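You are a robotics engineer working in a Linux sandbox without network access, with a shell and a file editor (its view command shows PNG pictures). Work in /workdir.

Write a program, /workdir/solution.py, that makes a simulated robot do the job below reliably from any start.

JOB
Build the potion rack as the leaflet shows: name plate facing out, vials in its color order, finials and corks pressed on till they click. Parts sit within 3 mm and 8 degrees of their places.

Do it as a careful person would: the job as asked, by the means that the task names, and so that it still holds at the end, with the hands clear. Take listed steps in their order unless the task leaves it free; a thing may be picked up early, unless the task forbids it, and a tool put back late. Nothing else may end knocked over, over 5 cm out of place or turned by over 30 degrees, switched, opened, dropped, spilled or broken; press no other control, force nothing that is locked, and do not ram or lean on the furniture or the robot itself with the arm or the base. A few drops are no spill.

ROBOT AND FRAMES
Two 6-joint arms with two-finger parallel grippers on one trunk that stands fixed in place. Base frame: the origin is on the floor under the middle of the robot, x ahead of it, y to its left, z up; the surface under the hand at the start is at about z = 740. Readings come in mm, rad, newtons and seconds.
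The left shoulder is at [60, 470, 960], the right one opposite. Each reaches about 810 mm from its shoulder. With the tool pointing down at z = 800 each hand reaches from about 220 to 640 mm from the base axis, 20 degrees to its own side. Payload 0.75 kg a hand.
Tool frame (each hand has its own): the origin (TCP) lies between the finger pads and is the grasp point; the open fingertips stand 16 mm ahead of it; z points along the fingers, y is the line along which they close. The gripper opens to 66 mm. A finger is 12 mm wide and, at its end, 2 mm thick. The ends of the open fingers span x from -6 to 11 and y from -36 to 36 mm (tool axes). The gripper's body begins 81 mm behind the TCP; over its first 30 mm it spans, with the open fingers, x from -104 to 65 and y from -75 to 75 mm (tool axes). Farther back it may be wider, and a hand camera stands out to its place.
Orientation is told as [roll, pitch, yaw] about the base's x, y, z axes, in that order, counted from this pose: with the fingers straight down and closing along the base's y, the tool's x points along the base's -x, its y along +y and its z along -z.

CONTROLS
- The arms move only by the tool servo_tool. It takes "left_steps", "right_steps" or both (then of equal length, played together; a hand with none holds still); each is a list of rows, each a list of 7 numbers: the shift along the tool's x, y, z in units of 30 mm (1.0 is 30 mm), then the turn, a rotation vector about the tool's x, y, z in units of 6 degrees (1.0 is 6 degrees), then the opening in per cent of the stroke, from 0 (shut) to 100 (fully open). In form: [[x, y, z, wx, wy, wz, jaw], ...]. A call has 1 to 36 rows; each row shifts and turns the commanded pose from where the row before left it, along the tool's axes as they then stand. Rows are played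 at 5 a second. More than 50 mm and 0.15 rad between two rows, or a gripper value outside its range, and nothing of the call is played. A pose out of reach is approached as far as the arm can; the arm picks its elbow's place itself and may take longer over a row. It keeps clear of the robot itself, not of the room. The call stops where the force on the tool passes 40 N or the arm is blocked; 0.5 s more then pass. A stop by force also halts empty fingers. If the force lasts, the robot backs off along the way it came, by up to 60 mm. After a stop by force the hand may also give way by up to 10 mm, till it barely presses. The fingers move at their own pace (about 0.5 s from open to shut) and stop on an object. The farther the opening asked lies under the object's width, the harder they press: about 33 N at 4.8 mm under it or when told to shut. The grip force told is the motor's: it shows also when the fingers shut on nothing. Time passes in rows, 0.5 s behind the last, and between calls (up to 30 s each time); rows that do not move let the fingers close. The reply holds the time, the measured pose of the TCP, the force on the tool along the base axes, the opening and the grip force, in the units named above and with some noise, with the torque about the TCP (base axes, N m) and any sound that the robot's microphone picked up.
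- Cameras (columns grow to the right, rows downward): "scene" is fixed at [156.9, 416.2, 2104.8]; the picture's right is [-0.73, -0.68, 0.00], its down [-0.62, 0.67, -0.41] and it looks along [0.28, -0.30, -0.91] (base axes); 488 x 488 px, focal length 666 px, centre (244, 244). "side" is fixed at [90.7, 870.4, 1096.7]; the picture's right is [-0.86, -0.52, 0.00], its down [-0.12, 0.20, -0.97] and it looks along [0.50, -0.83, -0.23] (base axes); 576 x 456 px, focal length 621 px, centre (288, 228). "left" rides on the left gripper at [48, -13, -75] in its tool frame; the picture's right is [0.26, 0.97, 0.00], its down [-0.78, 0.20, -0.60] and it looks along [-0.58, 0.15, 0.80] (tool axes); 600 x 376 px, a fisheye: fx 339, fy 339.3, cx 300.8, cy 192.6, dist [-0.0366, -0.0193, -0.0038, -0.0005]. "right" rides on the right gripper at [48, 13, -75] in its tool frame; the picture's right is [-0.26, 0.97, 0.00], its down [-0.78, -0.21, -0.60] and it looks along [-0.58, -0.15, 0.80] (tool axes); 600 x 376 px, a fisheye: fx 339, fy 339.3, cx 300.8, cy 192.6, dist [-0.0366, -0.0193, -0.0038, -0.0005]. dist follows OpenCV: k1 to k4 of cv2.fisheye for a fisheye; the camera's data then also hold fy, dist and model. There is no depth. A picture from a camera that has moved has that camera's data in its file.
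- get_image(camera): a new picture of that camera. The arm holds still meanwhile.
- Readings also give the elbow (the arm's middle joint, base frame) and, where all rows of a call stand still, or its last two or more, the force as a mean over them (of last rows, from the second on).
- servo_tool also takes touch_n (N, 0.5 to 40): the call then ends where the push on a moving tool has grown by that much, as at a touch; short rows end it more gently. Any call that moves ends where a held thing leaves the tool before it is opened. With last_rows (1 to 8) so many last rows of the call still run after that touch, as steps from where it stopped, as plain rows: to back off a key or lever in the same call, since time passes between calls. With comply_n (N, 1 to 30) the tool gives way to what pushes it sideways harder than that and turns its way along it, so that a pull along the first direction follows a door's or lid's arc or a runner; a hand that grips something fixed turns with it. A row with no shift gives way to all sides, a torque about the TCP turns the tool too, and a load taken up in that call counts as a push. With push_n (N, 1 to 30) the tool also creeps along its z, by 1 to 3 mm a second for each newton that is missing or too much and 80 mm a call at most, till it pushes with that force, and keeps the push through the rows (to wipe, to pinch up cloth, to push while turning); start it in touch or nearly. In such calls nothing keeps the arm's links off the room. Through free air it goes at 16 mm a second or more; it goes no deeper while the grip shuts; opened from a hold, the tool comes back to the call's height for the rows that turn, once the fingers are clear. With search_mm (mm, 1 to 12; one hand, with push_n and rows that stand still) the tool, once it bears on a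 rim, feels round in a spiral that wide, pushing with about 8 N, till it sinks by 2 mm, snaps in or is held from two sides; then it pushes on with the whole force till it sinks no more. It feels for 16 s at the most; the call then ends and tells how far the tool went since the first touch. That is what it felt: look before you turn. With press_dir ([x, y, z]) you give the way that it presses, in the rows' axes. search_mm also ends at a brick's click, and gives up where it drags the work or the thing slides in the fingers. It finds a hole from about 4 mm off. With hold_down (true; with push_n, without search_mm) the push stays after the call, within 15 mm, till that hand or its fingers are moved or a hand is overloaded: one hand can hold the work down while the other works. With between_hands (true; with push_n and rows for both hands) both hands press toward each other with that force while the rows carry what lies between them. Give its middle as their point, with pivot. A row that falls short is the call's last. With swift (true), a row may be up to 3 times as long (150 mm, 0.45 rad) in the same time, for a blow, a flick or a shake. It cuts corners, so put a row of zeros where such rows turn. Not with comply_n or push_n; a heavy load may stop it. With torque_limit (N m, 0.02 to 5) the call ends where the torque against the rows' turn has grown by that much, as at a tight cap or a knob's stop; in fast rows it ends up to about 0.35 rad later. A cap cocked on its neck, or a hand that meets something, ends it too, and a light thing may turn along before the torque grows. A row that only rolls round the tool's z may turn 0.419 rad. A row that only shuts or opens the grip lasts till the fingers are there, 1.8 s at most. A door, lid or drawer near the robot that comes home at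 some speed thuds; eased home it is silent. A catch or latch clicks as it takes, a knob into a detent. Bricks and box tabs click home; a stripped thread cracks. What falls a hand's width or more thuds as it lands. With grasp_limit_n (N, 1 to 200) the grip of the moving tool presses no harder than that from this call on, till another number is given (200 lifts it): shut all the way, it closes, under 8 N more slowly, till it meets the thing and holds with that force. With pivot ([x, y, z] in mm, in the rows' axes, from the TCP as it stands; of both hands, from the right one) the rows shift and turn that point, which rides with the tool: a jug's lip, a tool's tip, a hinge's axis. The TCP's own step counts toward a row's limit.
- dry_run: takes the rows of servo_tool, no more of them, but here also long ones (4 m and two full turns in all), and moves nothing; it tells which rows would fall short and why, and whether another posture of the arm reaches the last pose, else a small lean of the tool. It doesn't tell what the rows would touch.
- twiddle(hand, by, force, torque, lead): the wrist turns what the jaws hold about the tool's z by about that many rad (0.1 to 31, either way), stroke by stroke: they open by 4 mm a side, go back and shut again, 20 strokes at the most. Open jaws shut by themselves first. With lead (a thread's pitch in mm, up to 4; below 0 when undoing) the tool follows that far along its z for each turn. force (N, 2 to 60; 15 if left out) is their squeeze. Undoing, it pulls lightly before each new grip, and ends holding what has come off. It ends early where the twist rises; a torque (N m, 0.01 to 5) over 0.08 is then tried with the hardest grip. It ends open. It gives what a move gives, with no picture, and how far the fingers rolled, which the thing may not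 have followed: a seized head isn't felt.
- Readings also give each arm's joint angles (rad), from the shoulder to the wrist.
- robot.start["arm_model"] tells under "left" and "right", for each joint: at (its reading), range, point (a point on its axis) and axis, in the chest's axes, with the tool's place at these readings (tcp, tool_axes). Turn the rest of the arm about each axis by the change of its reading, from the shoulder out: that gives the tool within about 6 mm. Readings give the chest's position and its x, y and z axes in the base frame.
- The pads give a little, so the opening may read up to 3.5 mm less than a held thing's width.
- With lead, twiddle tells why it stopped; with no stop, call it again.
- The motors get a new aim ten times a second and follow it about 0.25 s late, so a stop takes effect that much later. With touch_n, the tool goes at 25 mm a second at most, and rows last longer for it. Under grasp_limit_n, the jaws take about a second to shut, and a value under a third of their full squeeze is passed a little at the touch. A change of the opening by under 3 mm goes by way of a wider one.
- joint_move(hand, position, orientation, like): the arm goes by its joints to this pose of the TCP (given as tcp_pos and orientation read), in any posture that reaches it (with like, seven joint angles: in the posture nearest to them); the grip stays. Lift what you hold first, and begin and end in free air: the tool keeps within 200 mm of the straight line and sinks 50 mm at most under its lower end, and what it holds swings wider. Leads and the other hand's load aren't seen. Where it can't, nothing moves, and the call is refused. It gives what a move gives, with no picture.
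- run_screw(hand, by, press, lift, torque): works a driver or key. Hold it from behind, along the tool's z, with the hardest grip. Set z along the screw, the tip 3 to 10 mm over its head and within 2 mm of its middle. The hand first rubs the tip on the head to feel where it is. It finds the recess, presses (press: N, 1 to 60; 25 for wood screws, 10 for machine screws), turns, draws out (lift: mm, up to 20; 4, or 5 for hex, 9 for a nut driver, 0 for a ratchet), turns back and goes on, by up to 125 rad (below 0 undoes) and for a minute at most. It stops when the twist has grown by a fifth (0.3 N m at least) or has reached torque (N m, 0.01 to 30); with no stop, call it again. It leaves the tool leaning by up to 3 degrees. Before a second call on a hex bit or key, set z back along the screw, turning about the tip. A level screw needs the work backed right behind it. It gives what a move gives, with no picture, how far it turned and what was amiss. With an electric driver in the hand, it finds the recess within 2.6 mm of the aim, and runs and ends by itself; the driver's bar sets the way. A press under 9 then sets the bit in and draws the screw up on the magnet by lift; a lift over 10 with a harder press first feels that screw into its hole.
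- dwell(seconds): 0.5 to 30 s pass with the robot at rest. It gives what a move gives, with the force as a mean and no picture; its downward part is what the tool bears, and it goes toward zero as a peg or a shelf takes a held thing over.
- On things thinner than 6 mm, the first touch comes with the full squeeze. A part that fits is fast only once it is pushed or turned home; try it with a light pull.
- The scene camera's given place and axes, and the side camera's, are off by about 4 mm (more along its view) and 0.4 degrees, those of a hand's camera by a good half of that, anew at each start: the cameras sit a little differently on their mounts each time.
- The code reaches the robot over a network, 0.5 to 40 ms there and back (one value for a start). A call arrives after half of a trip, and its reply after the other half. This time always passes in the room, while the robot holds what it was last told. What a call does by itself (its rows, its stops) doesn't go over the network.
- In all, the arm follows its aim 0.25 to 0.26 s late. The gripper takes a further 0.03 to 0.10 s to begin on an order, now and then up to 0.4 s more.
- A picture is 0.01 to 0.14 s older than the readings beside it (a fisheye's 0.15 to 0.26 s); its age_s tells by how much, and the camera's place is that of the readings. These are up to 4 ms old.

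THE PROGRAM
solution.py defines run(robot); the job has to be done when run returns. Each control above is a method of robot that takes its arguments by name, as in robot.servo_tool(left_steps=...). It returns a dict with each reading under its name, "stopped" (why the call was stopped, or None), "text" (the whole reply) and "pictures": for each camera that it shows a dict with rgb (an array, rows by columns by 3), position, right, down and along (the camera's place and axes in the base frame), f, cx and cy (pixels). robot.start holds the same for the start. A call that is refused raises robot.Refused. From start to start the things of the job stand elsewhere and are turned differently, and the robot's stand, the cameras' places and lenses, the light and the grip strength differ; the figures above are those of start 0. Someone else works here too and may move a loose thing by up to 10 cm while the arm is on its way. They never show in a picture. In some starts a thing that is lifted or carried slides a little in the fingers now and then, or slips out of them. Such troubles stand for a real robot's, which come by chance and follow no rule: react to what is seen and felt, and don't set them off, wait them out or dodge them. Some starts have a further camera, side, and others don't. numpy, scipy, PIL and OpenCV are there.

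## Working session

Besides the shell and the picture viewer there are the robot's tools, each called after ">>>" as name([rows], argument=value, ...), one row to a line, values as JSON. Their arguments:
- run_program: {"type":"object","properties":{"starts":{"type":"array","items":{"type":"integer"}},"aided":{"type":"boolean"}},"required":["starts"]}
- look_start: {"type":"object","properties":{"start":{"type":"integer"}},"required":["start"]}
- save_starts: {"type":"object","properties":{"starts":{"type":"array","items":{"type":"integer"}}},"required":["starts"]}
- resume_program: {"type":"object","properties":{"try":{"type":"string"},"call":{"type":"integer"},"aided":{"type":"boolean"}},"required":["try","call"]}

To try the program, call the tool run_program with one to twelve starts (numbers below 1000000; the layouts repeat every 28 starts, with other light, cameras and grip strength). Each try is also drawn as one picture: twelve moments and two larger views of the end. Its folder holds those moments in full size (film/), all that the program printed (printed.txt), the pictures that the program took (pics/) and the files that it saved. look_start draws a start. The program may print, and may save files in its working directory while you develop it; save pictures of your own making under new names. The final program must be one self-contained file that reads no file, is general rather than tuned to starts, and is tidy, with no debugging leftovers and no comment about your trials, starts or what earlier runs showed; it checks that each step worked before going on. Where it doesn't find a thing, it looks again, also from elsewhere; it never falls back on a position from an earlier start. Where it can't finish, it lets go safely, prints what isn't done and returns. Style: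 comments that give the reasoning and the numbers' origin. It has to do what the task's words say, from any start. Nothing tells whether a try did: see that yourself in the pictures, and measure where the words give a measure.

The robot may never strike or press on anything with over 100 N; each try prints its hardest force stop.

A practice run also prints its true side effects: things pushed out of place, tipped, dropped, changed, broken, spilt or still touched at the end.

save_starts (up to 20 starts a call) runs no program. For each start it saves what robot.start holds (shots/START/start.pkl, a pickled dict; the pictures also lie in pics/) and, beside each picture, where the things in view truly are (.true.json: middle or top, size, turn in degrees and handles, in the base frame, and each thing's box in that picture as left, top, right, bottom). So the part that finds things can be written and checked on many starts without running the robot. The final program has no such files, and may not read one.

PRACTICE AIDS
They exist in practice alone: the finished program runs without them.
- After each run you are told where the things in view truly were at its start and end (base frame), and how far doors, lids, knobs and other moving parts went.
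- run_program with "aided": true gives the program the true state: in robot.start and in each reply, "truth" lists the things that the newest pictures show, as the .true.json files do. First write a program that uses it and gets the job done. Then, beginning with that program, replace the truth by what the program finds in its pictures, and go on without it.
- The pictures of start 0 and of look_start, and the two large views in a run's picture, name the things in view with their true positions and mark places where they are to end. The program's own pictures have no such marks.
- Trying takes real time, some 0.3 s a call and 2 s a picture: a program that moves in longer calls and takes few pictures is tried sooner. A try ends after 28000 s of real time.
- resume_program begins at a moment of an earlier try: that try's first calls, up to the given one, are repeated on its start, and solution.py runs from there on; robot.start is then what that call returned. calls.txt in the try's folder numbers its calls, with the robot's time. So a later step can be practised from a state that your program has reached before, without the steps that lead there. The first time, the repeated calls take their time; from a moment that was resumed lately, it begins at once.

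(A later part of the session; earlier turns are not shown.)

```bash
cd /workdir && cat src/50_cell.py src/60_plan.py
```

```text
# ---------------------------------------------------------------------------------------------
# Both arms among the things: room, routes, and where to look from
# ---------------------------------------------------------------------------------------------

WAY_ROOM = 12.0     # kept from all things on the way: a moving hand strays by up to 5 mm
ARM_ROOM = 45.0     # kept from the other arm: nearer, the robot's own guard pushes the two apart
# For the left hand: x, y, z, and heading and tilt in degrees. With their mirror images for the
# right hand, these show each place on and round the board from two sides or more.
SURVEY = [(-180, 100, 960, -15, 0), (-180, 250, 940, -75, 12), (20, 330, 940, -80, 12), (60, 450, 940, -90, 12),
          (-50, 260, 940, 15, 0), (-130, 450, 940, -90, 12), (-225, 330, 940, 0, 0)]
PARK = (-230, 480, 1000, 0, 0)


@functools.cache
def hand_shell(opening):
    """Points all over the hand, and the room that each needs; the fingertips' place is known best."""
    points = np.vstack([shape.shell(6 if shape.z[1] > 0 else 13) for shape in hand(opening).shapes])
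    return points, np.interp(-points[:, 2], (0, 80), (0, 4))


def room(tools, opening, things, far, load=None):
    """For each pose of the tool: the room between the things and the hand with its load, up to `far`."""
    points, need = hand_shell(round(opening))
    if load:
        shell = apply(load.T, load.shapes[0].shell(6))
        points, need = np.vstack([points, shell]), np.r_[need, np.zeros(len(shell))]
    rooms = np.full(len(tools), float(far))
    for some in (slice(k, k + 60) for k in range(0, len(tools), 60)):
        rooms[some] = np.minimum((gaps(apply(tools[some], points), things, far + 4) - need).min(-1), far)
    return rooms


def sight_info(sight):
    """A picture fixes a place across its line of sight only: to 0.2 mm, or worse from over 250 mm."""
    return (np.eye(3) - np.outer(unit(sight), unit(sight))) * (min(250 / norm(sight), 1) / 0.2) ** 2


def mirrored(arm, x, y, z, heading, tilt):
    return pose((x, arm.sign * y, z), pointing(arm.sign * heading * DEG, tilt * DEG))


class Rack:
    """The base with the parts that are `built` onto it, in its own frame. It only lies on the mat
    and slides under a push of 5 to 10 N, so its pose T is followed in every picture."""

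    def __init__(self):
        self.T, self.built, self.doubt = np.eye(4), [], spread((1, 1, 0), (0, 0, 0.3 * DEG))

    def placed(self, part):
        return part.at(self.T @ part.T)

    @property
    def base(self):
        return self.placed(BASE)

    @property
    def things(self):
        return [self.placed(part) for part in (BASE, *self.built)]

    def pushed(self):
        self.doubt = self.doubt + spread((2.5, 2.5, 0), (0, 0, 0.8 * DEG))


class Cell:
    """The arms and what is known of the things: the rack, `loose` parts, and `lost` ones, which
    keep the pose where they last were. `shunned` are poses of the tool at which a leg has failed."""

    def __init__(self, robot):
        self.robot, self.base = robot, None
        self.arms = [Arm(robot, side) for side in ('left', 'right')]
        self.arms[0].other, self.arms[1].other = self.arms[::-1]
        self.arms[0].sounds = self.arms[1].sounds
        self.furniture, self.shunned, self.surveys = list(BASKETS), [], 0
        self.rack, self.loose, self.lost = Rack(), [RAIL, PLATE], list(ROUND_PARTS)

    def locate(self):
        """Find the board. Where the arms hide too much of it, they swing outwards at their height."""
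        base = find_board(self.robot.start['pictures']['scene'])
        for arm in self.arms:
            if base is None:
                arm.follow([arm.q + 0.7 * arm.sign * np.eye(6)[0]])
                base = find_board(self.robot.get_image(camera='scene')['pictures']['scene'])
        if base is None:
            raise Setback("the work board can't be found")
        self.base = self.arms[0].base = self.arms[1].base = base
        self.furniture.append(TRUNK.at(base))

    def things(self, *without):
        return [t for t in (*FIXTURES, *self.rack.things, *self.furniture, *self.loose) if t not in without]

    def look(self, arm):
        return arm.look(self.rack, [*self.furniture, *self.loose, *arm.other.things])

    # Moving

    def apart(self, arm, q):
        """For each posture: the room between this arm, with its load, and the other one."""
        things, (_, elbow, wrist) = arm.other.things, np.moveaxis(arm.limbs(q), -2, 0)
        forearm = np.linspace(elbow, wrist, 6, axis=1)
        shell = hand_shell(round(FULL_OPENING))[0][::5]
        if arm.load:
            shell = np.vstack([shell, apply(arm.load.T, arm.load.shapes[0].shell(20))])
        shell = apply(arm.tool(q), shell)
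        return np.minimum(gaps(shell, things, 2 * ARM_ROOM).min(1), gaps(forearm, things, 3 * ARM_ROOM).min(1) - 42)

    def route(self, arm, T, opening, descend=True):
        """Straight up, across by the joints, and straight down, as low as the things allow: what
        slips out of the fingers then falls least. Gives the joints and the room along the way."""
        things, rises, ends = self.things(), np.arange(0, 260, 6.0), []

        def rooms(q):
            return room(arm.tool(q), opening, things, 40, arm.load)

        for end in (arm.tool(), T):
            q = np.clip(arm.joints(shifted(end, rises[:, None] * UP)), LOWEST - 0.08, HIGHEST + 0.02)
            ends.append((q, rooms(q), end[2, 3] + rises))
        tried = None
        # An empty hand crosses over the height of a vial: someone may have put one in its way.
        crosses = not arm.load and norm((T - arm.tool())[:2, 3]) > 60
        for height in np.arange(MAT_Z + 120 * crosses, 1060, 15):
            tops = [np.argmax((free >= WAY_ROOM) & (z >= height)) for _, free, z in ends]
            if tops == tried:
                continue
            tried, (up, down) = tops, [(q[:top + 1], free[:top + 1]) for (q, free, _), top in zip(ends, tops)]
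            across = np.linspace(up[0][-1], down[0][-1], int(abs(up[0][-1] - down[0][-1]).max() / 0.025) + 2)
            across = across, rooms(across)
            if across[1].min() >= WAY_ROOM - 1:
                legs = [up, across] + descend * [(down[0][::-1], down[1][::-1])]
                return [np.concatenate(column) for column in zip(*legs)]
        return None

    def passes(self, arm, path):
        """Whether the path keeps off the other arm, or at least gets no nearer than it begins."""
        apart = self.apart(arm, path[::2])
        return apart.min() >= min(ARM_ROOM, apart[0] - 3)

    def travel(self, arm, route, jaw):
        path, free = route
        # Slow where it is tight, and a little before: the arm trails its command and cuts corners.
        free = np.min([np.roll(np.r_[free, free[-1:], free[:1]], k) for k in (-1, 0, 1)], 0)[:-2]
        arm.follow(path, jaw, np.clip(4 + 0.8 * free, 7, 36))

    def move(self, arm, T, jaw=None, descend=True):
        """Go to a pose, or with descend=False only to where there is room over it."""
        route = self.route(arm, T, max(arm.opening, jaw or 0), descend)
        if not route:
            raise Setback(f'no way for the {arm.side} hand')
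        if not self.passes(arm, route[0]):
            self.park(arm.other)
        self.travel(arm, route, jaw)

    def rise(self, arm, more=0.0):
        """Straight up out of a tight place, and then some more."""
        self.move(arm, shifted(arm.tool(), more * UP), descend=False)

    def park(self, arm):
        route = self.route(arm, mirrored(arm, *PARK), FULL_OPENING)
        if not route or arm.load:
            raise Setback(f"the {arm.side} hand can't make way")
        self.travel(arm, route, FULL_OPENING)

    # Looking

    def vantage(self, arm, points, doubt, distances=(230, 290)):
        """Take the arm to where a picture tells most of the points' place, whose covariance is `doubt`."""
        R = pointing(*np.meshgrid(np.arange(-180, 180, 15) * DEG, np.array([0, 15, 30]) * DEG)).reshape(-1, 3, 3)
        camera, target = turned(R) @ arm.nominal_mount, points.mean(0)
        sight = camera[:, :3, :3] @ unit((0, -0.1, 1))          # over the picture's middle, off the fingers
        q = arm.joints(np.vstack([pose(target - d * sight - camera[:, :3, 3], R) for d in distances]))
        q = np.vstack([arm.q, q[reserve(q) > 0.03]])
        good = room(arm.tool(q), FULL_OPENING, self.things(), 20) >= 20
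        q = q[good & (self.apart(arm, q) > ARM_ROOM + 15)]
        blinds = [t for t in (*self.things(), *arm.other.things) if t.kind == 'hand' or t.distance(target) > 1]
        costs = []
        for joints in q:
            camera = arm.tool(joints) @ arm.nominal_mount
            rays, at = points - camera[:3, 3], apply(inverse(camera), target)
            shown = np.mean(trace(blinds, camera[:3, 3], unit(rays))[0] > norm(rays) - 3)
            shown *= abs(at[0]) < 0.6 * at[2] and -0.4 * at[2] < at[1] < 0.2 * at[2]
            left = np.linalg.inv(np.linalg.inv(doubt) + sight_info(rays.mean(0)) * shown ** 2)
            costs.append(np.log(np.diag(left) @ (1, 1, 0.3)) + 0.25 * abs(joints - arm.q).max() ** 0.5
                         if shown else np.inf)
        for k in np.argsort(costs)[:12]:
            if np.isinf(costs[k]):
                break
            if (q[k] == arm.q).all():
                return True
            route = self.route(arm, arm.tool(q[k]), FULL_OPENING)
            if route and self.passes(arm, route[0]):
                self.travel(arm, route, FULL_OPENING)
                return True
        return False

    def survey(self):
        """Look over the whole place with both hands, each time from somewhat other places.
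        This also teaches the arms their errors."""
        views, scatter = [], np.random.default_rng(self.surveys).uniform(-1, 1, (len(SURVEY), 5)) * (self.surveys > 0)
        self.surveys += 1
        self.park(self.arms[1])
        for arm in self.arms:
            for k, place in enumerate(SURVEY + scatter * (40, 50, 10, 30, 8)):
                with contextlib.suppress(Setback):      # the other places make up for one that is barred
                    self.move(arm, mirrored(arm, *place), FULL_OPENING)
                views.append(self.look(arm))
                if k < 3:
                    arm.learn_mount(views[-1])
        if self.surveys == 1:
            scene = View(self.robot.get_image(camera='scene')['pictures']['scene']).moved(self.base)
            scene.balance(self.things())
            self.furniture.append(find_leaflet([*views, scene]))
        self.update(views)

    def look_round(self, place):
        """Views of a place from three sides."""
        views, info = [], np.eye(3) / 10
        points = place + circle_samples(0 * UP, 40, 8)[:, :3]
        for arm in sorted(self.arms, key=lambda arm: -arm.sign * place[1]):
            if len(views) < 3 and arm.other.things[0].distance(points).min() < 250:
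                self.park(arm.other)
            while len(views) < 3 and self.vantage(arm, points, np.linalg.inv(info), distances=(260, 330)):
                if views and norm(views[-1].eye - apply(arm.tool(), arm.nominal_mount[:3, 3])) < 20:
                    break
                views.append(self.look(arm))
                info += sight_info(points.mean(0) - views[-1].eye)
        return views

    def search(self, place):
        """Look for the lost parts round a place, a little farther than anyone moves a thing (100 mm)."""
        views = self.look_round(np.r_[place[:2], MAT_Z + 25])
        if views:
            self.update(views, place, 140)

    def lose(self, part):
        self.loose.remove(part)
        self.lost.append(part)

    def missing(self, part, views):
        """Whether the views show that a round part is no longer where it was."""
        agreement, seen = Hunt(part, views, self.things(part)).agreement(part)
        return seen > 0.5 and agreement < 0.1

    def update(self, views, around=None, within=np.inf):
        """Strike off the loose parts that the views show to be gone, and look for all that are lost."""
        for part in list(self.loose):
            if part.kind in ROUND and (around is None or norm(part.centre - around) < within) \
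                    and self.missing(part, views):
                self.lose(part)
        for part in [p for p in self.lost if p.kind not in ROUND]:
            found = find_block(part, views, self.things(), around, within)
            if found:
                self.lost.remove(part)
                self.loose.append(found)
        wanted = [ROUND[part.kind] for part in self.lost if part.kind in ROUND]
        for part in find_parts(wanted, views, self.things(), around, within):
            self.lost.remove(min((p for p in self.lost if p.kind == part.kind),
                                 key=lambda p: norm(p.centre - part.centre)))
            self.loose.append(part)


# ---------------------------------------------------------------------------------------------
# Planning: how to hold a part, and whether to set it down on the way for a better hold
# ---------------------------------------------------------------------------------------------

PAD = np.array([3.0, 0.0, 9.0])     # the middle of the pads' ends, in the tool's frame
REGRASP = 3.5                       # what setting down and taking anew costs; a tilt of 30 degrees costs 1


class Holds:
    """The ways to hold a kind of part: G are its poses in the tool's frame, `spins` the turns of
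    the part that change nothing. `points` are where the pads may lie, each with a cost; of a round
    part only the first will do at its seat, as the others reach into the rail or onto the vial."""

    def __init__(self, part, width, opening, points, headings, tilts, spins):
        ways = [(pose(PAD) @ inverse(pose(point[:3], pointing(heading * DEG, tilt * DEG))), point[3])
                for point in points for heading in headings for tilt in tilts]
        self.G, self.costs = (np.array(column, float) for column in zip(*ways))
        self.tools = turned(rot_z(np.arange(spins) * 2 * np.pi / spins))[:, None] @ np.linalg.inv(self.G)
        self.width, self.opening = width, opening
        self.seats = (np.arange(len(ways)) < len(ways) / len(points)) | (part.kind not in ROUND)
        self.costs[room(self.tools[0], opening, [part.at(np.eye(4))], 5) < 0.5] = np.inf


@functools.cache
def holds(kind):
    """Round parts are held at their widest, high enough for the fingertips to clear the seat; the
    jaws come 6 to 7 mm off on each side. The rail is held between an end and its outermost hole: the
    jaws then close along it, so that the hand can tilt outwards, which it must to reach that far."""
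    if kind == 'plate':
        return Holds(PLATE, 5.5, 24, [(0, 0, 26, 0)], (90, -90), np.arange(-45, 46, 7.5), 1)
    if kind == 'rail':
        ends = [(0, y, z, 2 * (z - 8.4)) for y in (-119, 119) for z in (8.4, 9.2, 10)]
        return Holds(RAIL, 43, 56, ends, (0,), np.arange(0, 46, 5), 1)
    # A part comes to sit about 2 mm deeper in the fingers than aimed at. So a cork is taken at its very top:
    # fingertips that reach below its head land on the vial's lip before it clicks.
    sizes = dict(post=(19.6, [(32, 0)]), finial=(24.2, [(14, 0)]), cork=(21.1, [(23.5, 0.6), (17, 0), (13, 0.3)]))
    width, heights = sizes.get(kind, (26, [(63, 0), (42, 0.5)]))
    return Holds(ROUND[kind], width, width + 13, [(0, 0, *h) for h in heights], (0,), np.arange(-150, 151, 7.5), 24)


def squared(part):
    """A round part's pose, spun so that its y axis is level."""
    if part.kind not in ROUND:
        return part.T
    y = unit(np.cross(UP, part.axis) + (0, 1e-6, 0))
    return pose(part.T[:3, 3], np.c_[np.cross(y, part.axis), y, part.axis])


class Site:
    """A pose of a part. For each arm and hold: the best pose of the tool there, and what it costs."""

    def __init__(self, cell, part, things, seat=None):
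        self.part, self.seat, way = part, seat, holds(part.kind)
        tools = squared(part) @ way.tools
        tilt, roll = np.arccos(np.clip(-tools[..., 2, 2], -1, 1)), np.arcsin(abs(tools[..., 2, 1]))
        q, raised = (np.array([arm.joints(shifted(tools, rise * UP)) for arm in cell.arms]) for rise in (0, 50))
        reserves = np.minimum(reserve(q), reserve(raised) + 0.06)
        # Tilted, the hand sees less of its load. With the elbow nearly straight, fine moves go astray.
        costs = ((tilt / (30 * DEG)) ** 2 + (roll / (15 * DEG)) ** 2 + way.costs / 2
                 + (np.maximum(0.12 - reserves, 0) / 0.1) ** 2
                 + (np.maximum((0.95 if seat else 0.75) - q[..., 2], 0) / (0.15 if seat else 0.2)) ** 2)
        costs[(reserves < 0) | (tilt > 76 * DEG) | (roll > 31 * DEG)] = np.inf
        if seat:
            costs[..., ~way.seats] = np.inf
        for T in cell.shunned:
            costs += 2 * np.exp(-(norm(tools[..., :3, 3] - T[:3, 3]) / 25) ** 2
                                - (norm(tools[..., :3, :3] - T[:3, :3]) ** 2).sum(-1) / 0.3)
        possible, free = np.isfinite(costs).any(0), np.zeros(tilt.shape)
        free[possible] = room(tools[possible], way.opening, things, 6)
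        # What lies can be taken up to 5 mm higher, with the very tips, where a finger would meet the ground.
        low = possible & (free > -3.5) & (free < 1.5) & (abs(part.axis[2]) < 0.3)
        tools[low] = shifted(tools[low], (1.5 - free[low])[:, None] * UP)
        costs[:, low] += (1.5 - free[low]) / 2
        free[low] = room(tools[low], way.opening, things, 6)
        # At the seat there has to be room for a hold that turns out 2 to 3 mm off.
        costs += np.where(free < (3.5 if seat and part.kind in ROUND else 1), np.inf, ((6 - free) / 3) ** 2)
        self.costs = costs.min(1).ravel()
        self.tools = tools[costs.argmin(1), np.arange(len(way.G))].reshape(-1, 4, 4)


def free_spots(things, count=5):
    """The roomiest places on the mat, well apart from one another."""
    places = np.mgrid[-120:131:6, -270:271:6, MAT_Z + 6:MAT_Z + 7].reshape(3, -1).T
    free = gaps(places, [t for t in things if t not in (TABLE_TOP, BOARD, WORK_MAT)], 60.0)
    free -= norm(places[..., :2] - (-100, 0)) / 40          # both hands reach the front of the middle best
    spots = []
    while len(spots) < count and free.max() > 22:
        spots.append(np.r_[places[free.argmax(), :2], MAT_Z])
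        free[norm(places - spots[-1]) < 75] = 0
    return spots


def stopovers(cell, part, things, lying):
    """Sites where a round part can be stood on the mat, or laid on it in eight directions."""
    part, sites = ROUND[part.kind], []
    for spot in free_spots(things):
        poses = [pose(spot)]
        if lying:
            rest = pose(spot + part.corners[:, 0].max() * UP)
            poses = [rest @ turned(rot_z(a * DEG) @ rot_y(90 * DEG)) @ pose(-part.middle) for a in range(0, 360, 45)]
        for T in poses:
            others = [t for t in things if t not in (TABLE_TOP, BOARD, WORK_MAT)]
            if gaps(apply(T, part.shapes[0].shell(6)), others).min() > 10:
                sites.append(Site(cell, part.at(T), things))
                # A post stands on a tenon 7 mm wide, and anything that lies may roll.
                sites[-1].costs += 0.5 if lying else 1.5 * (part.kind == 'post')
    return sites


# A part's way from the tool's pose `pick` to a site, with the tool's pose `put`. `hold` counts the sites' costs.
Leg = collections.namedtuple('Leg', 'cost arm hold part pick site put')


def first_leg(cell, start, ends, between=()):
    """The first leg of the cheapest way to one of the ends. A leg keeps its arm and its hold; up
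    to three sites in between may change them."""
    sites, costs = [*ends, *between], np.array([site.costs for site in (*ends, *between)])
    onward = np.r_[np.zeros(len(ends)), np.full(len(between), np.inf)]
    for _ in range(3):
        by_hold = (costs + onward[:, None]).min(0)
        onward[len(ends):] = REGRASP + (costs[len(ends):] + by_hold).min(1, initial=np.inf)
    total = start.costs + costs + onward[:, None]
    n, k = np.unravel_index(total.argmin(), total.shape)
    arm = cell.arms[2 * k // costs.shape[1]]
    return Leg(total[n, k], arm, k, start.part, start.tools[k], sites[n], sites[n].tools[k])


def cheapest(cell, part, seats, without=(), direct=False):
    """The best first leg for a part to one of the seats, as if some things weren't there."""
    things = cell.things(part, *without)
    start, ends = Site(cell, part, things), [Site(cell, cell.rack.placed(seat.part), things, seat) for seat in seats]
    leg, between = first_leg(cell, start, ends), []
    for lying, worth in ((False, REGRASP + 1), (True, 2 * REGRASP + 2)):
        if part.kind in ROUND and leg.cost > worth and not direct:
            between += stopovers(cell, part, things, lying)
            leg = first_leg(cell, start, ends, between)
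    return leg


def clearing(cell, part, seats, cost):
    """A leg that takes another loose part out of the way, if that saves enough of this cost."""
    others = [t for t in cell.loose if t.kind in ROUND and t is not part]
    ideal = cheapest(cell, part, seats, others)
    tools, opening = np.array([ideal.pick, ideal.put]), holds(part.kind).opening
    blockers = [t for t in others if room(tools, opening, [t], 5).min() < 4 or ideal.site.part.distance(t.centre) < 18]
    shadow = [hand(round(opening)).at(shifted(T, -drop * UP)) for T in tools for drop in (0, 40, 80)]
    for blocker in blockers if ideal.cost + 1.5 * REGRASP * len(blockers) < cost else ():
        things = cell.things(blocker)
        ends = stopovers(cell, blocker, [*things, *shadow, ideal.site.part], abs(blocker.axis[2]) < 0.7)
        leg = ends and first_leg(cell, Site(cell, blocker, things), ends)
        if leg and np.isfinite(leg.cost):
            return leg
    return None


def plan(cell, parts, seats):
    """The next leg on the way of one of these like parts to one of the seats, if there is a way."""
    legs = sorted((cheapest(cell, part, seats, direct=True) for part in parts), key=lambda leg: leg.cost)
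    for leg in legs:
        if leg.cost > REGRASP + 1:
            leg = cheapest(cell, leg.part, seats)
        if leg.cost > 2 * REGRASP:
            leg = clearing(cell, leg.part, seats, leg.cost) or leg
        if np.isfinite(leg.cost):
            return leg
    return None
```

```bash
cd /workdir && cat dev/hooks.py tmp/build.py tmp/t41.py tmp/t79.py tmp/t75.py; ls tmp/found*; ls -d */ ; ls runs 2>/dev/null | tail -30
```

```text
# ---- dev hooks: logging, state dumps, resume
import pickle,time,os,traceback,sys
np.set_printoptions(precision=2,suppress=True,linewidth=200)
CFG=dict(steps=None,resume=None,stop=None); CFG.update(globals().get('DEV',{}))
class Spy:
    def __init__(s,robot,n=0): s.r=robot; s.start=robot.start; s.Refused=robot.Refused; s.n=n; s.real=0; s.t=0; s.truth=robot.start.get('truth')
    def __getattr__(s,name):
        if name.startswith('__'): raise AttributeError(name)
        def call(**k):
            t=time.time(); r=getattr(s.r,name)(**k); s.n+=1; s.real+=time.time()-t; s.t=r.get('t',s.t)
            if r.get('truth'): s.truth=r['truth']
            x=[l for l in r['text'].split('\n') if l and not l.startswith(('left','right','chest','t:'))]
            if x and name!='get_image': note('TEXT',' | '.join(x)[:300])
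            pickle.dump(dict(n=s.n,name=name,args=k,r={a:b for a,b in r.items() if a!='pictures'}),F['calls'])
            if name=='servo_tool' and 'cell' in F:
                for a in F['cell'].arms:
                    if a.side+'_steps' not in k and norm(np.subtract(r[a.side+'_tcp_pos'],a.read[:3,3]))>4: note('NUDGED',a.side,np.subtract(r[a.side+'_tcp_pos'],a.read[:3,3]))
            return r
        return call
F={}; ALL_STEPS=list(STEPS.values())
def fmt(a):
    if isinstance(a,np.ndarray) and a.shape==(6,): return '[%.1f %.1f %.1f | %.1f %.1f %.1f]'%(*a[:3],*a[3:]/DEG)
    if isinstance(a,(list,np.ndarray)) and np.shape(a)==(3,) and not isinstance(a[0],str): return '[%.1f %.1f %.1f]'%tuple(a)
    return '%.2f'%a if isinstance(a,float) else str(a)
def brief(t): return (t.kind,t.T)
def note(*a,fit=None):
    if 'log' not in F: return
    s=' '.join(map(fmt,a))
    if fit:
        s+=' fit#%d %s share %.2f n %d %s'%(F['nfit'],[getattr(v,'n',0) for v in fit.views],fit.share,fit.count,fmt(fit.step)); F['nfit']+=1
        pickle.dump(dict(tag=a[0],views=[dict(n=v.n,side=v.side,T=v.T,own=[brief(t) for t in v.own],opening=v.opening) for v in fit.views],movers=[brief(t) for t in fit.movers],scenery=[brief(t) for t in fit.scenery if t not in FIXTURES and t not in BASKETS],openings=[b.opening for b in F['cell'].arms],pivot=fit.pivot,cov=fit.cov,step=fit.step),F['fits']); F['fits'].flush()
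    if a[0]=='measure' and fit: s+=' in hand '+fmt((inverse(F['arm']().tool())@fit.M@fit.movers[0].T)[:3,3])
    if a[0] in('is','left','confirm','gripped','set') and F['spy'].truth and F.get('kind'):
        c=F['cell']; p=F['part']() or fit and fit.movers[0].at(fit.M@fit.movers[0].T); O=-c.base[:3,3]; F['O']=np.array([np.round((O[0]-30)/50)*50+30,np.round((O[1]-35)/50)*50+35,0])
        if p:
            t=min([t for t in F['spy'].truth if p.kind in t['name']] or F['spy'].truth,key=lambda t:norm(np.array(t['centre'])-F['O']-p.centre)); s+=' | est-true %s tilt %d'%(fmt(p.centre-np.array(t['centre'])+F['O']),t['tilt'])
    print('%4d %5.0f %s'%(F['spy'].n,F['spy'].t,s),file=F['log'],flush=True)
_look=Arm.look
def look(self,rack,scenery):
    before=self.tool(); R0=rack.T; v=_look(self,rack,scenery); a,b=v.fits; v.n=F['spy'].n; v.side=self.side; v.opening=self.opening
    d=difference(self.tool(),before)
    if not v.sure or norm(d[:3])>2.5 or norm(rack.T[:3,3]-R0[:3,3])>1 or any(f.count>40 and f.share<.7 for f in v.fits): note('  look',self.side,'board %.2f n %d rack %.2f n %d'%(a.share,a.count,b.share,b.count),d,'slid',rack.T[:3,3]-R0[:3,3])
    pickle.dump(dict(n=v.n,side=v.side,T=v.T,own=[brief(t) for t in v.own],opening=v.opening,errors=self.errors,q=self.q,share=a.share,count=a.count,rshare=b.share,rcount=b.count,rack=rack.T),F['views']); F['views'].flush()
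    return v
Arm.look=look
def tilt_of(T): return '%s h%d t%d'%(fmt(T[:3,3]),np.arctan2(T[1,2],T[0,2])/DEG,np.arccos(-T[2,2])/DEG)
def dump(cell):
    arms=[{k:(brief(v) if k=='load' and v else v) for k,v in a.__dict__.items() if k not in('robot','reply','other','leg')} for a in cell.arms]
    pickle.dump(dict(n=F['spy'].n,base=cell.base,shunned=cell.shunned,arms=arms,leaflet=[t.T for t in cell.furniture if t.kind=='leaflet'],rack=(cell.rack.T,cell.rack.doubt,[brief(t) for t in cell.rack.built]),**{k:[brief(t) for t in getattr(cell,k)] for k in('loose','lost')}),F['states']); F['states'].flush()
def unpickle(f):
    f=open(f,'rb')
    while True:
        try: yield pickle.load(f)
        except (EOFError,pickle.UnpicklingError): return
def restore(st,robot=None):
    K={**ROUND,'rail':RAIL,'plate':PLATE}; cell=Cell.__new__(Cell); cell.robot=robot; cell.base=st['base']; cell.arms=[]; cell.shunned=st.get('shunned',[]); cell.surveys=1
    for d in st['arms']:
        a=Arm.__new__(Arm); a.__dict__.update(d); a.robot=robot; a.load=d['load'] and K[d['load'][0]].at(d['load'][1]); cell.arms.append(a)
    for a in cell.arms:
        if not hasattr(a,'offset'):
            m=np.array((47.7,-12.6*a.sign,-74.9)); d=a.nominal_mount[:3,3]-m; a.offset=FINGERS_DOWN@d; a.nominal_mount=shifted(a.nominal_mount,-d); a.errors[9:12]+=d; a.sounds=[]
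            a.doubt[:9,:9]+=np.diag([(.2*DEG)**2]*6+[4]*3)
    cell.arms[0].other,cell.arms[1].other=cell.arms[::-1]
    cell.furniture=[*BASKETS,TRUNK.at(cell.base),*[LEAFLET.at(T) for T in st['leaflet']]]
    for k in('loose','lost'): setattr(cell,k,[K[kind].at(T) if T[2,3] else K[kind] for kind,T in st[k]])
    cell.rack=Rack(); cell.rack.T,cell.rack.doubt,b=st['rack']; cell.rack.built=[[s.part for S in ALL_STEPS for s in S if s.part.kind==kind and norm(s.part.T[:3,3]-T[:3,3])<8][0] for kind,T in b]
    return cell
_plan=plan
def plan(cell,parts,seats):
    dump(cell); t=time.process_time()
    if CFG['stop'] and CFG['stop'](cell): raise SystemExit
    leg=_plan(cell,parts,seats)
    if not leg: note('== NO PLAN',[(p.kind,p.centre,p.axis) for p in parts]); return leg
    F['arm']=lambda:leg.arm; F['kind']=leg.part.kind; F['part']=lambda: leg.arm.held if leg.arm.load else None
    note('== PLAN',leg.part.kind,leg.part.centre,'tilt %d'%(angle_between(leg.part.axis,UP)/DEG),leg.arm.side,'cost %.1f'%leg.cost,'pick',tilt_of(leg.pick),'put',tilt_of(leg.put),'SEAT' if leg.site.seat else 'spot','%.1fs'%(time.process_time()-t))
    return leg
_recover=recover
def trouble(e):
    note('!! SETBACK',e); F['setbacks']=F.get('setbacks',0)+1
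    if F['setbacks']>CFG.get('setbacks',3): raise SystemExit
def recover(cell):
    _recover(cell); note('   recovered; lost',[t.kind for t in cell.lost])
_Cell=Cell.__init__
def init(self,*a): _Cell(self,*a); F['cell']=self
Cell.__init__=init
_run=run
def run(robot):
    t0=time.time(); r=CFG['resume']
    F.update(log=open('log.txt','w'),nfit=0,spy=Spy(robot,r[1] if r else 0),**{k:open(k+'.pkl','wb') for k in('fits','views','states','calls')})
    if CFG['steps']:
        for k in list(STEPS):
            if not any(w in k for w in CFG['steps']): del STEPS[k]
    try:
        if r:
            F['cell']=cell=restore([s for s in unpickle(f'/workdir/runs/{r[0]}/states.pkl') if s['n']==r[1]][0],F['spy'])
            for a in cell.arms: a.note(robot.start)
            cell.arms[0].sounds=cell.arms[1].sounds; build(cell); free_hands(cell)
            for arm in cell.arms: cell.park(arm)
        else: _run(F['spy'])
    except SystemExit: print('exit')
    except Exception: traceback.print_exc(file=sys.stdout)
    finally:
        if 'cell' in F: dump(F['cell']); print('built',len(F['cell'].rack.built),end=' ')
        print('calls',F['spy'].n,'sim %d real %d (robot %d) cpu %d'%(F['spy'].t,time.time()-t0,F['spy'].real,time.process_time()))
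        for f in F.values():
            if hasattr(type(f),'close'): f.close()
import glob,sys
out=''.join(open(f).read() for f in sorted(glob.glob('/workdir/src/*.py')))
if sys.argv[1]=='final': out=''.join(l for l in out.splitlines(True) if not l.rstrip().endswith('#dev'))
else: out+='\n\nDEV=dict(%s)\n'%sys.argv[1]+open('/workdir/dev/hooks.py').read()+''.join(open(f).read() for f in sys.argv[2:])
compile(out,'solution.py','exec'); open('/workdir/solution.py','w').write(out); print(len(out.splitlines()),'lines')
# plan whole jobs offline on surveyed layouts
exec(open('tmp/lib.py').read()); exec(open('dev/hooks.py').read())
class Fake:
    def __init__(s,st): s.start=st
def offline(s):
    st=start(s%28); cell=Cell(Fake(st),pose(-origin(s))); found=pickle.load(open(f'tmp/found{s}.pkl','rb'))
    cell.furniture.append(LEAFLET.at(found[0][1])); cell.loose+=[ROUND[k].at(T) for k,T in found[1:]]; cell.lost=[]
    return cell
for s in map(int,sys.argv[1:]):
    cell=offline(s); t00=time.time(); out=[]
    for name,seats in STEPS.items():
        free=list(seats); kind=seats[0].part.kind
        for _ in range(20):
            if not free: break
            t=time.time()
            try: leg=_plan(cell,[p for p in cell.loose if p.kind==kind],free)
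            except Setback as e: out.append(f'   !! {e}'); break
            out.append(f'  {leg.part.kind:7s}{fmt(leg.part.centre):22s} T{angle_between(leg.part.axis,UP)/DEG:3.0f} {leg.arm.side[0]} c{leg.cost:4.1f} {tilt_of(leg.pick).split("] ")[1]:10s} -> {tilt_of(leg.put):32s} {"SEAT" if leg.site.seat else "T%d"%(angle_between(leg.site.part.axis,UP)/DEG)} {time.time()-t:.1f}s')
            cell.loose.remove(leg.part)
            if leg.site.seat: cell.built.append(leg.site.part); free=[f for f in free if f is not leg.site.seat]
            else: cell.loose.append(leg.site.part)
    print(s,origin(s),len(out),'legs %.0fs'%(time.time()-t00)); print('\n'.join(out))
# replay the survey's looks
exec(open('/workdir/tmp/fitview.py').read().split("if __name__")[0])
def note(*a,**k): print('   ',*[np.round(x,2) if not isinstance(x,str) else x for x in a])
def pic(f): p=json.load(open(f[:-3]+'json')); p['rgb']=cv2.imread(f)[...,::-1]; return p
class Fake:
    def get_image(s,camera): return dict(pictures={camera:pic(s.f)})
def survey_of(r,log=True):
    s=int(r.split('start')[1]); R=Fake(); R.start=start(s%28) if s>=28 else start(s); R.start['pictures']={c:pic(rundir(r)+f'/pics/000_{c}.png') for c in('scene','left','right')}
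    C=[e for e in unpickle(rundir(r)+'/calls.pkl') if e['n']<=30]
    cell=Cell(R); cell.locate(); views=[]; out=[]; k=collections.Counter()
    for e in C:
        if e['name']=='servo_tool':
            for a in cell.arms: a.note(e['r'])
        elif e['args']['camera']!='scene':
            a=cell.arms[e['args']['camera']=='right']; R.f=picfile(r,e['n']); v=cell.look(a); views.append(v); out.append('%.2f'%v.fits[0].share)
            if k[a]<3: a.learn_mount(v)
            k[a]+=1
    if log: print(r,*out,[a.errors[6:9].round() for a in cell.arms])
    return cell,views
if __name__=='__main__':
  for r in sys.argv[1:]: t=time.time(); survey_of(r); print('  %.0fs'%(time.time()-t))
exec(open('tmp/lib.py').read()); exec(open('dev/hooks.py').read())
S=list(unpickle('runs/017_start21/states.pkl')); st=[x for x in S if x['n']==502][0]
cell=restore(st); part=[p for p in cell.loose if p.kind=='cork'][0]; seats=[s for s in STEPS['corks'] if s.part not in cell.rack.built]
print(cell.base[:3,3],part.centre,part.axis,[t.T[:3,3] for t in cell.furniture if t.kind=='leaflet'],[(t['centre'],t['tilt'],t['yaw']) for t in truth(21) if 'cork' in t['name']])
things=cell.things(part); way=holds('cork')
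tools=squared(part)@way.tools
tilt, roll = np.arccos(np.clip(-tools[..., 2, 2], -1, 1)), np.arcsin(abs(tools[..., 2, 1]))
for arm in cell.arms:
    q=arm.joints(tools); r=reserve(q); ok=(r>0)&(tilt<76*DEG)&(roll<31*DEG)
    print(arm.side,ok.sum())
    if ok.any():
        free=room(tools[ok],way.opening,things,6); k=np.argsort(-free)[:6]
        for i in k:
            T=tools[ok][i]; print(tilt_of(T),'roll %.0f'%(roll[ok][i]/DEG),'free %.1f'%free[i],'res %.2f'%r[ok][i],[(t.kind,round(float(room(T[None],way.opening,[t],6)[0]),1)) for t in things if room(T[None],way.opening,[t],6)<5])
tmp/found28.pkl
tmp/found29.pkl
tmp/found30.pkl
tmp/found33.pkl
tmp/found35.pkl
tmp/found37.pkl
tmp/found44.pkl
tmp/found46.pkl
tmp/found47.pkl
tmp/found48.pkl
tmp/found49.pkl
tmp/found55.pkl
dev/
pics/
runs/
shots/
src/
src_bak1/
src_bak2/
start0/
tmp/
011_start30
011_start33
011_start35
011_start37
011_start44
011_start46
011_start47
011_start48
011_start49
011_start55
012_start4
013_start11
013_start3
013_start4
013_start6
014_start11
014_start3
014_start4
014_start6
015_start3
016_start3
017_start0
017_start12
017_start13
017_start14
017_start17
017_start21
017_start22
017_start5
018_start12
```

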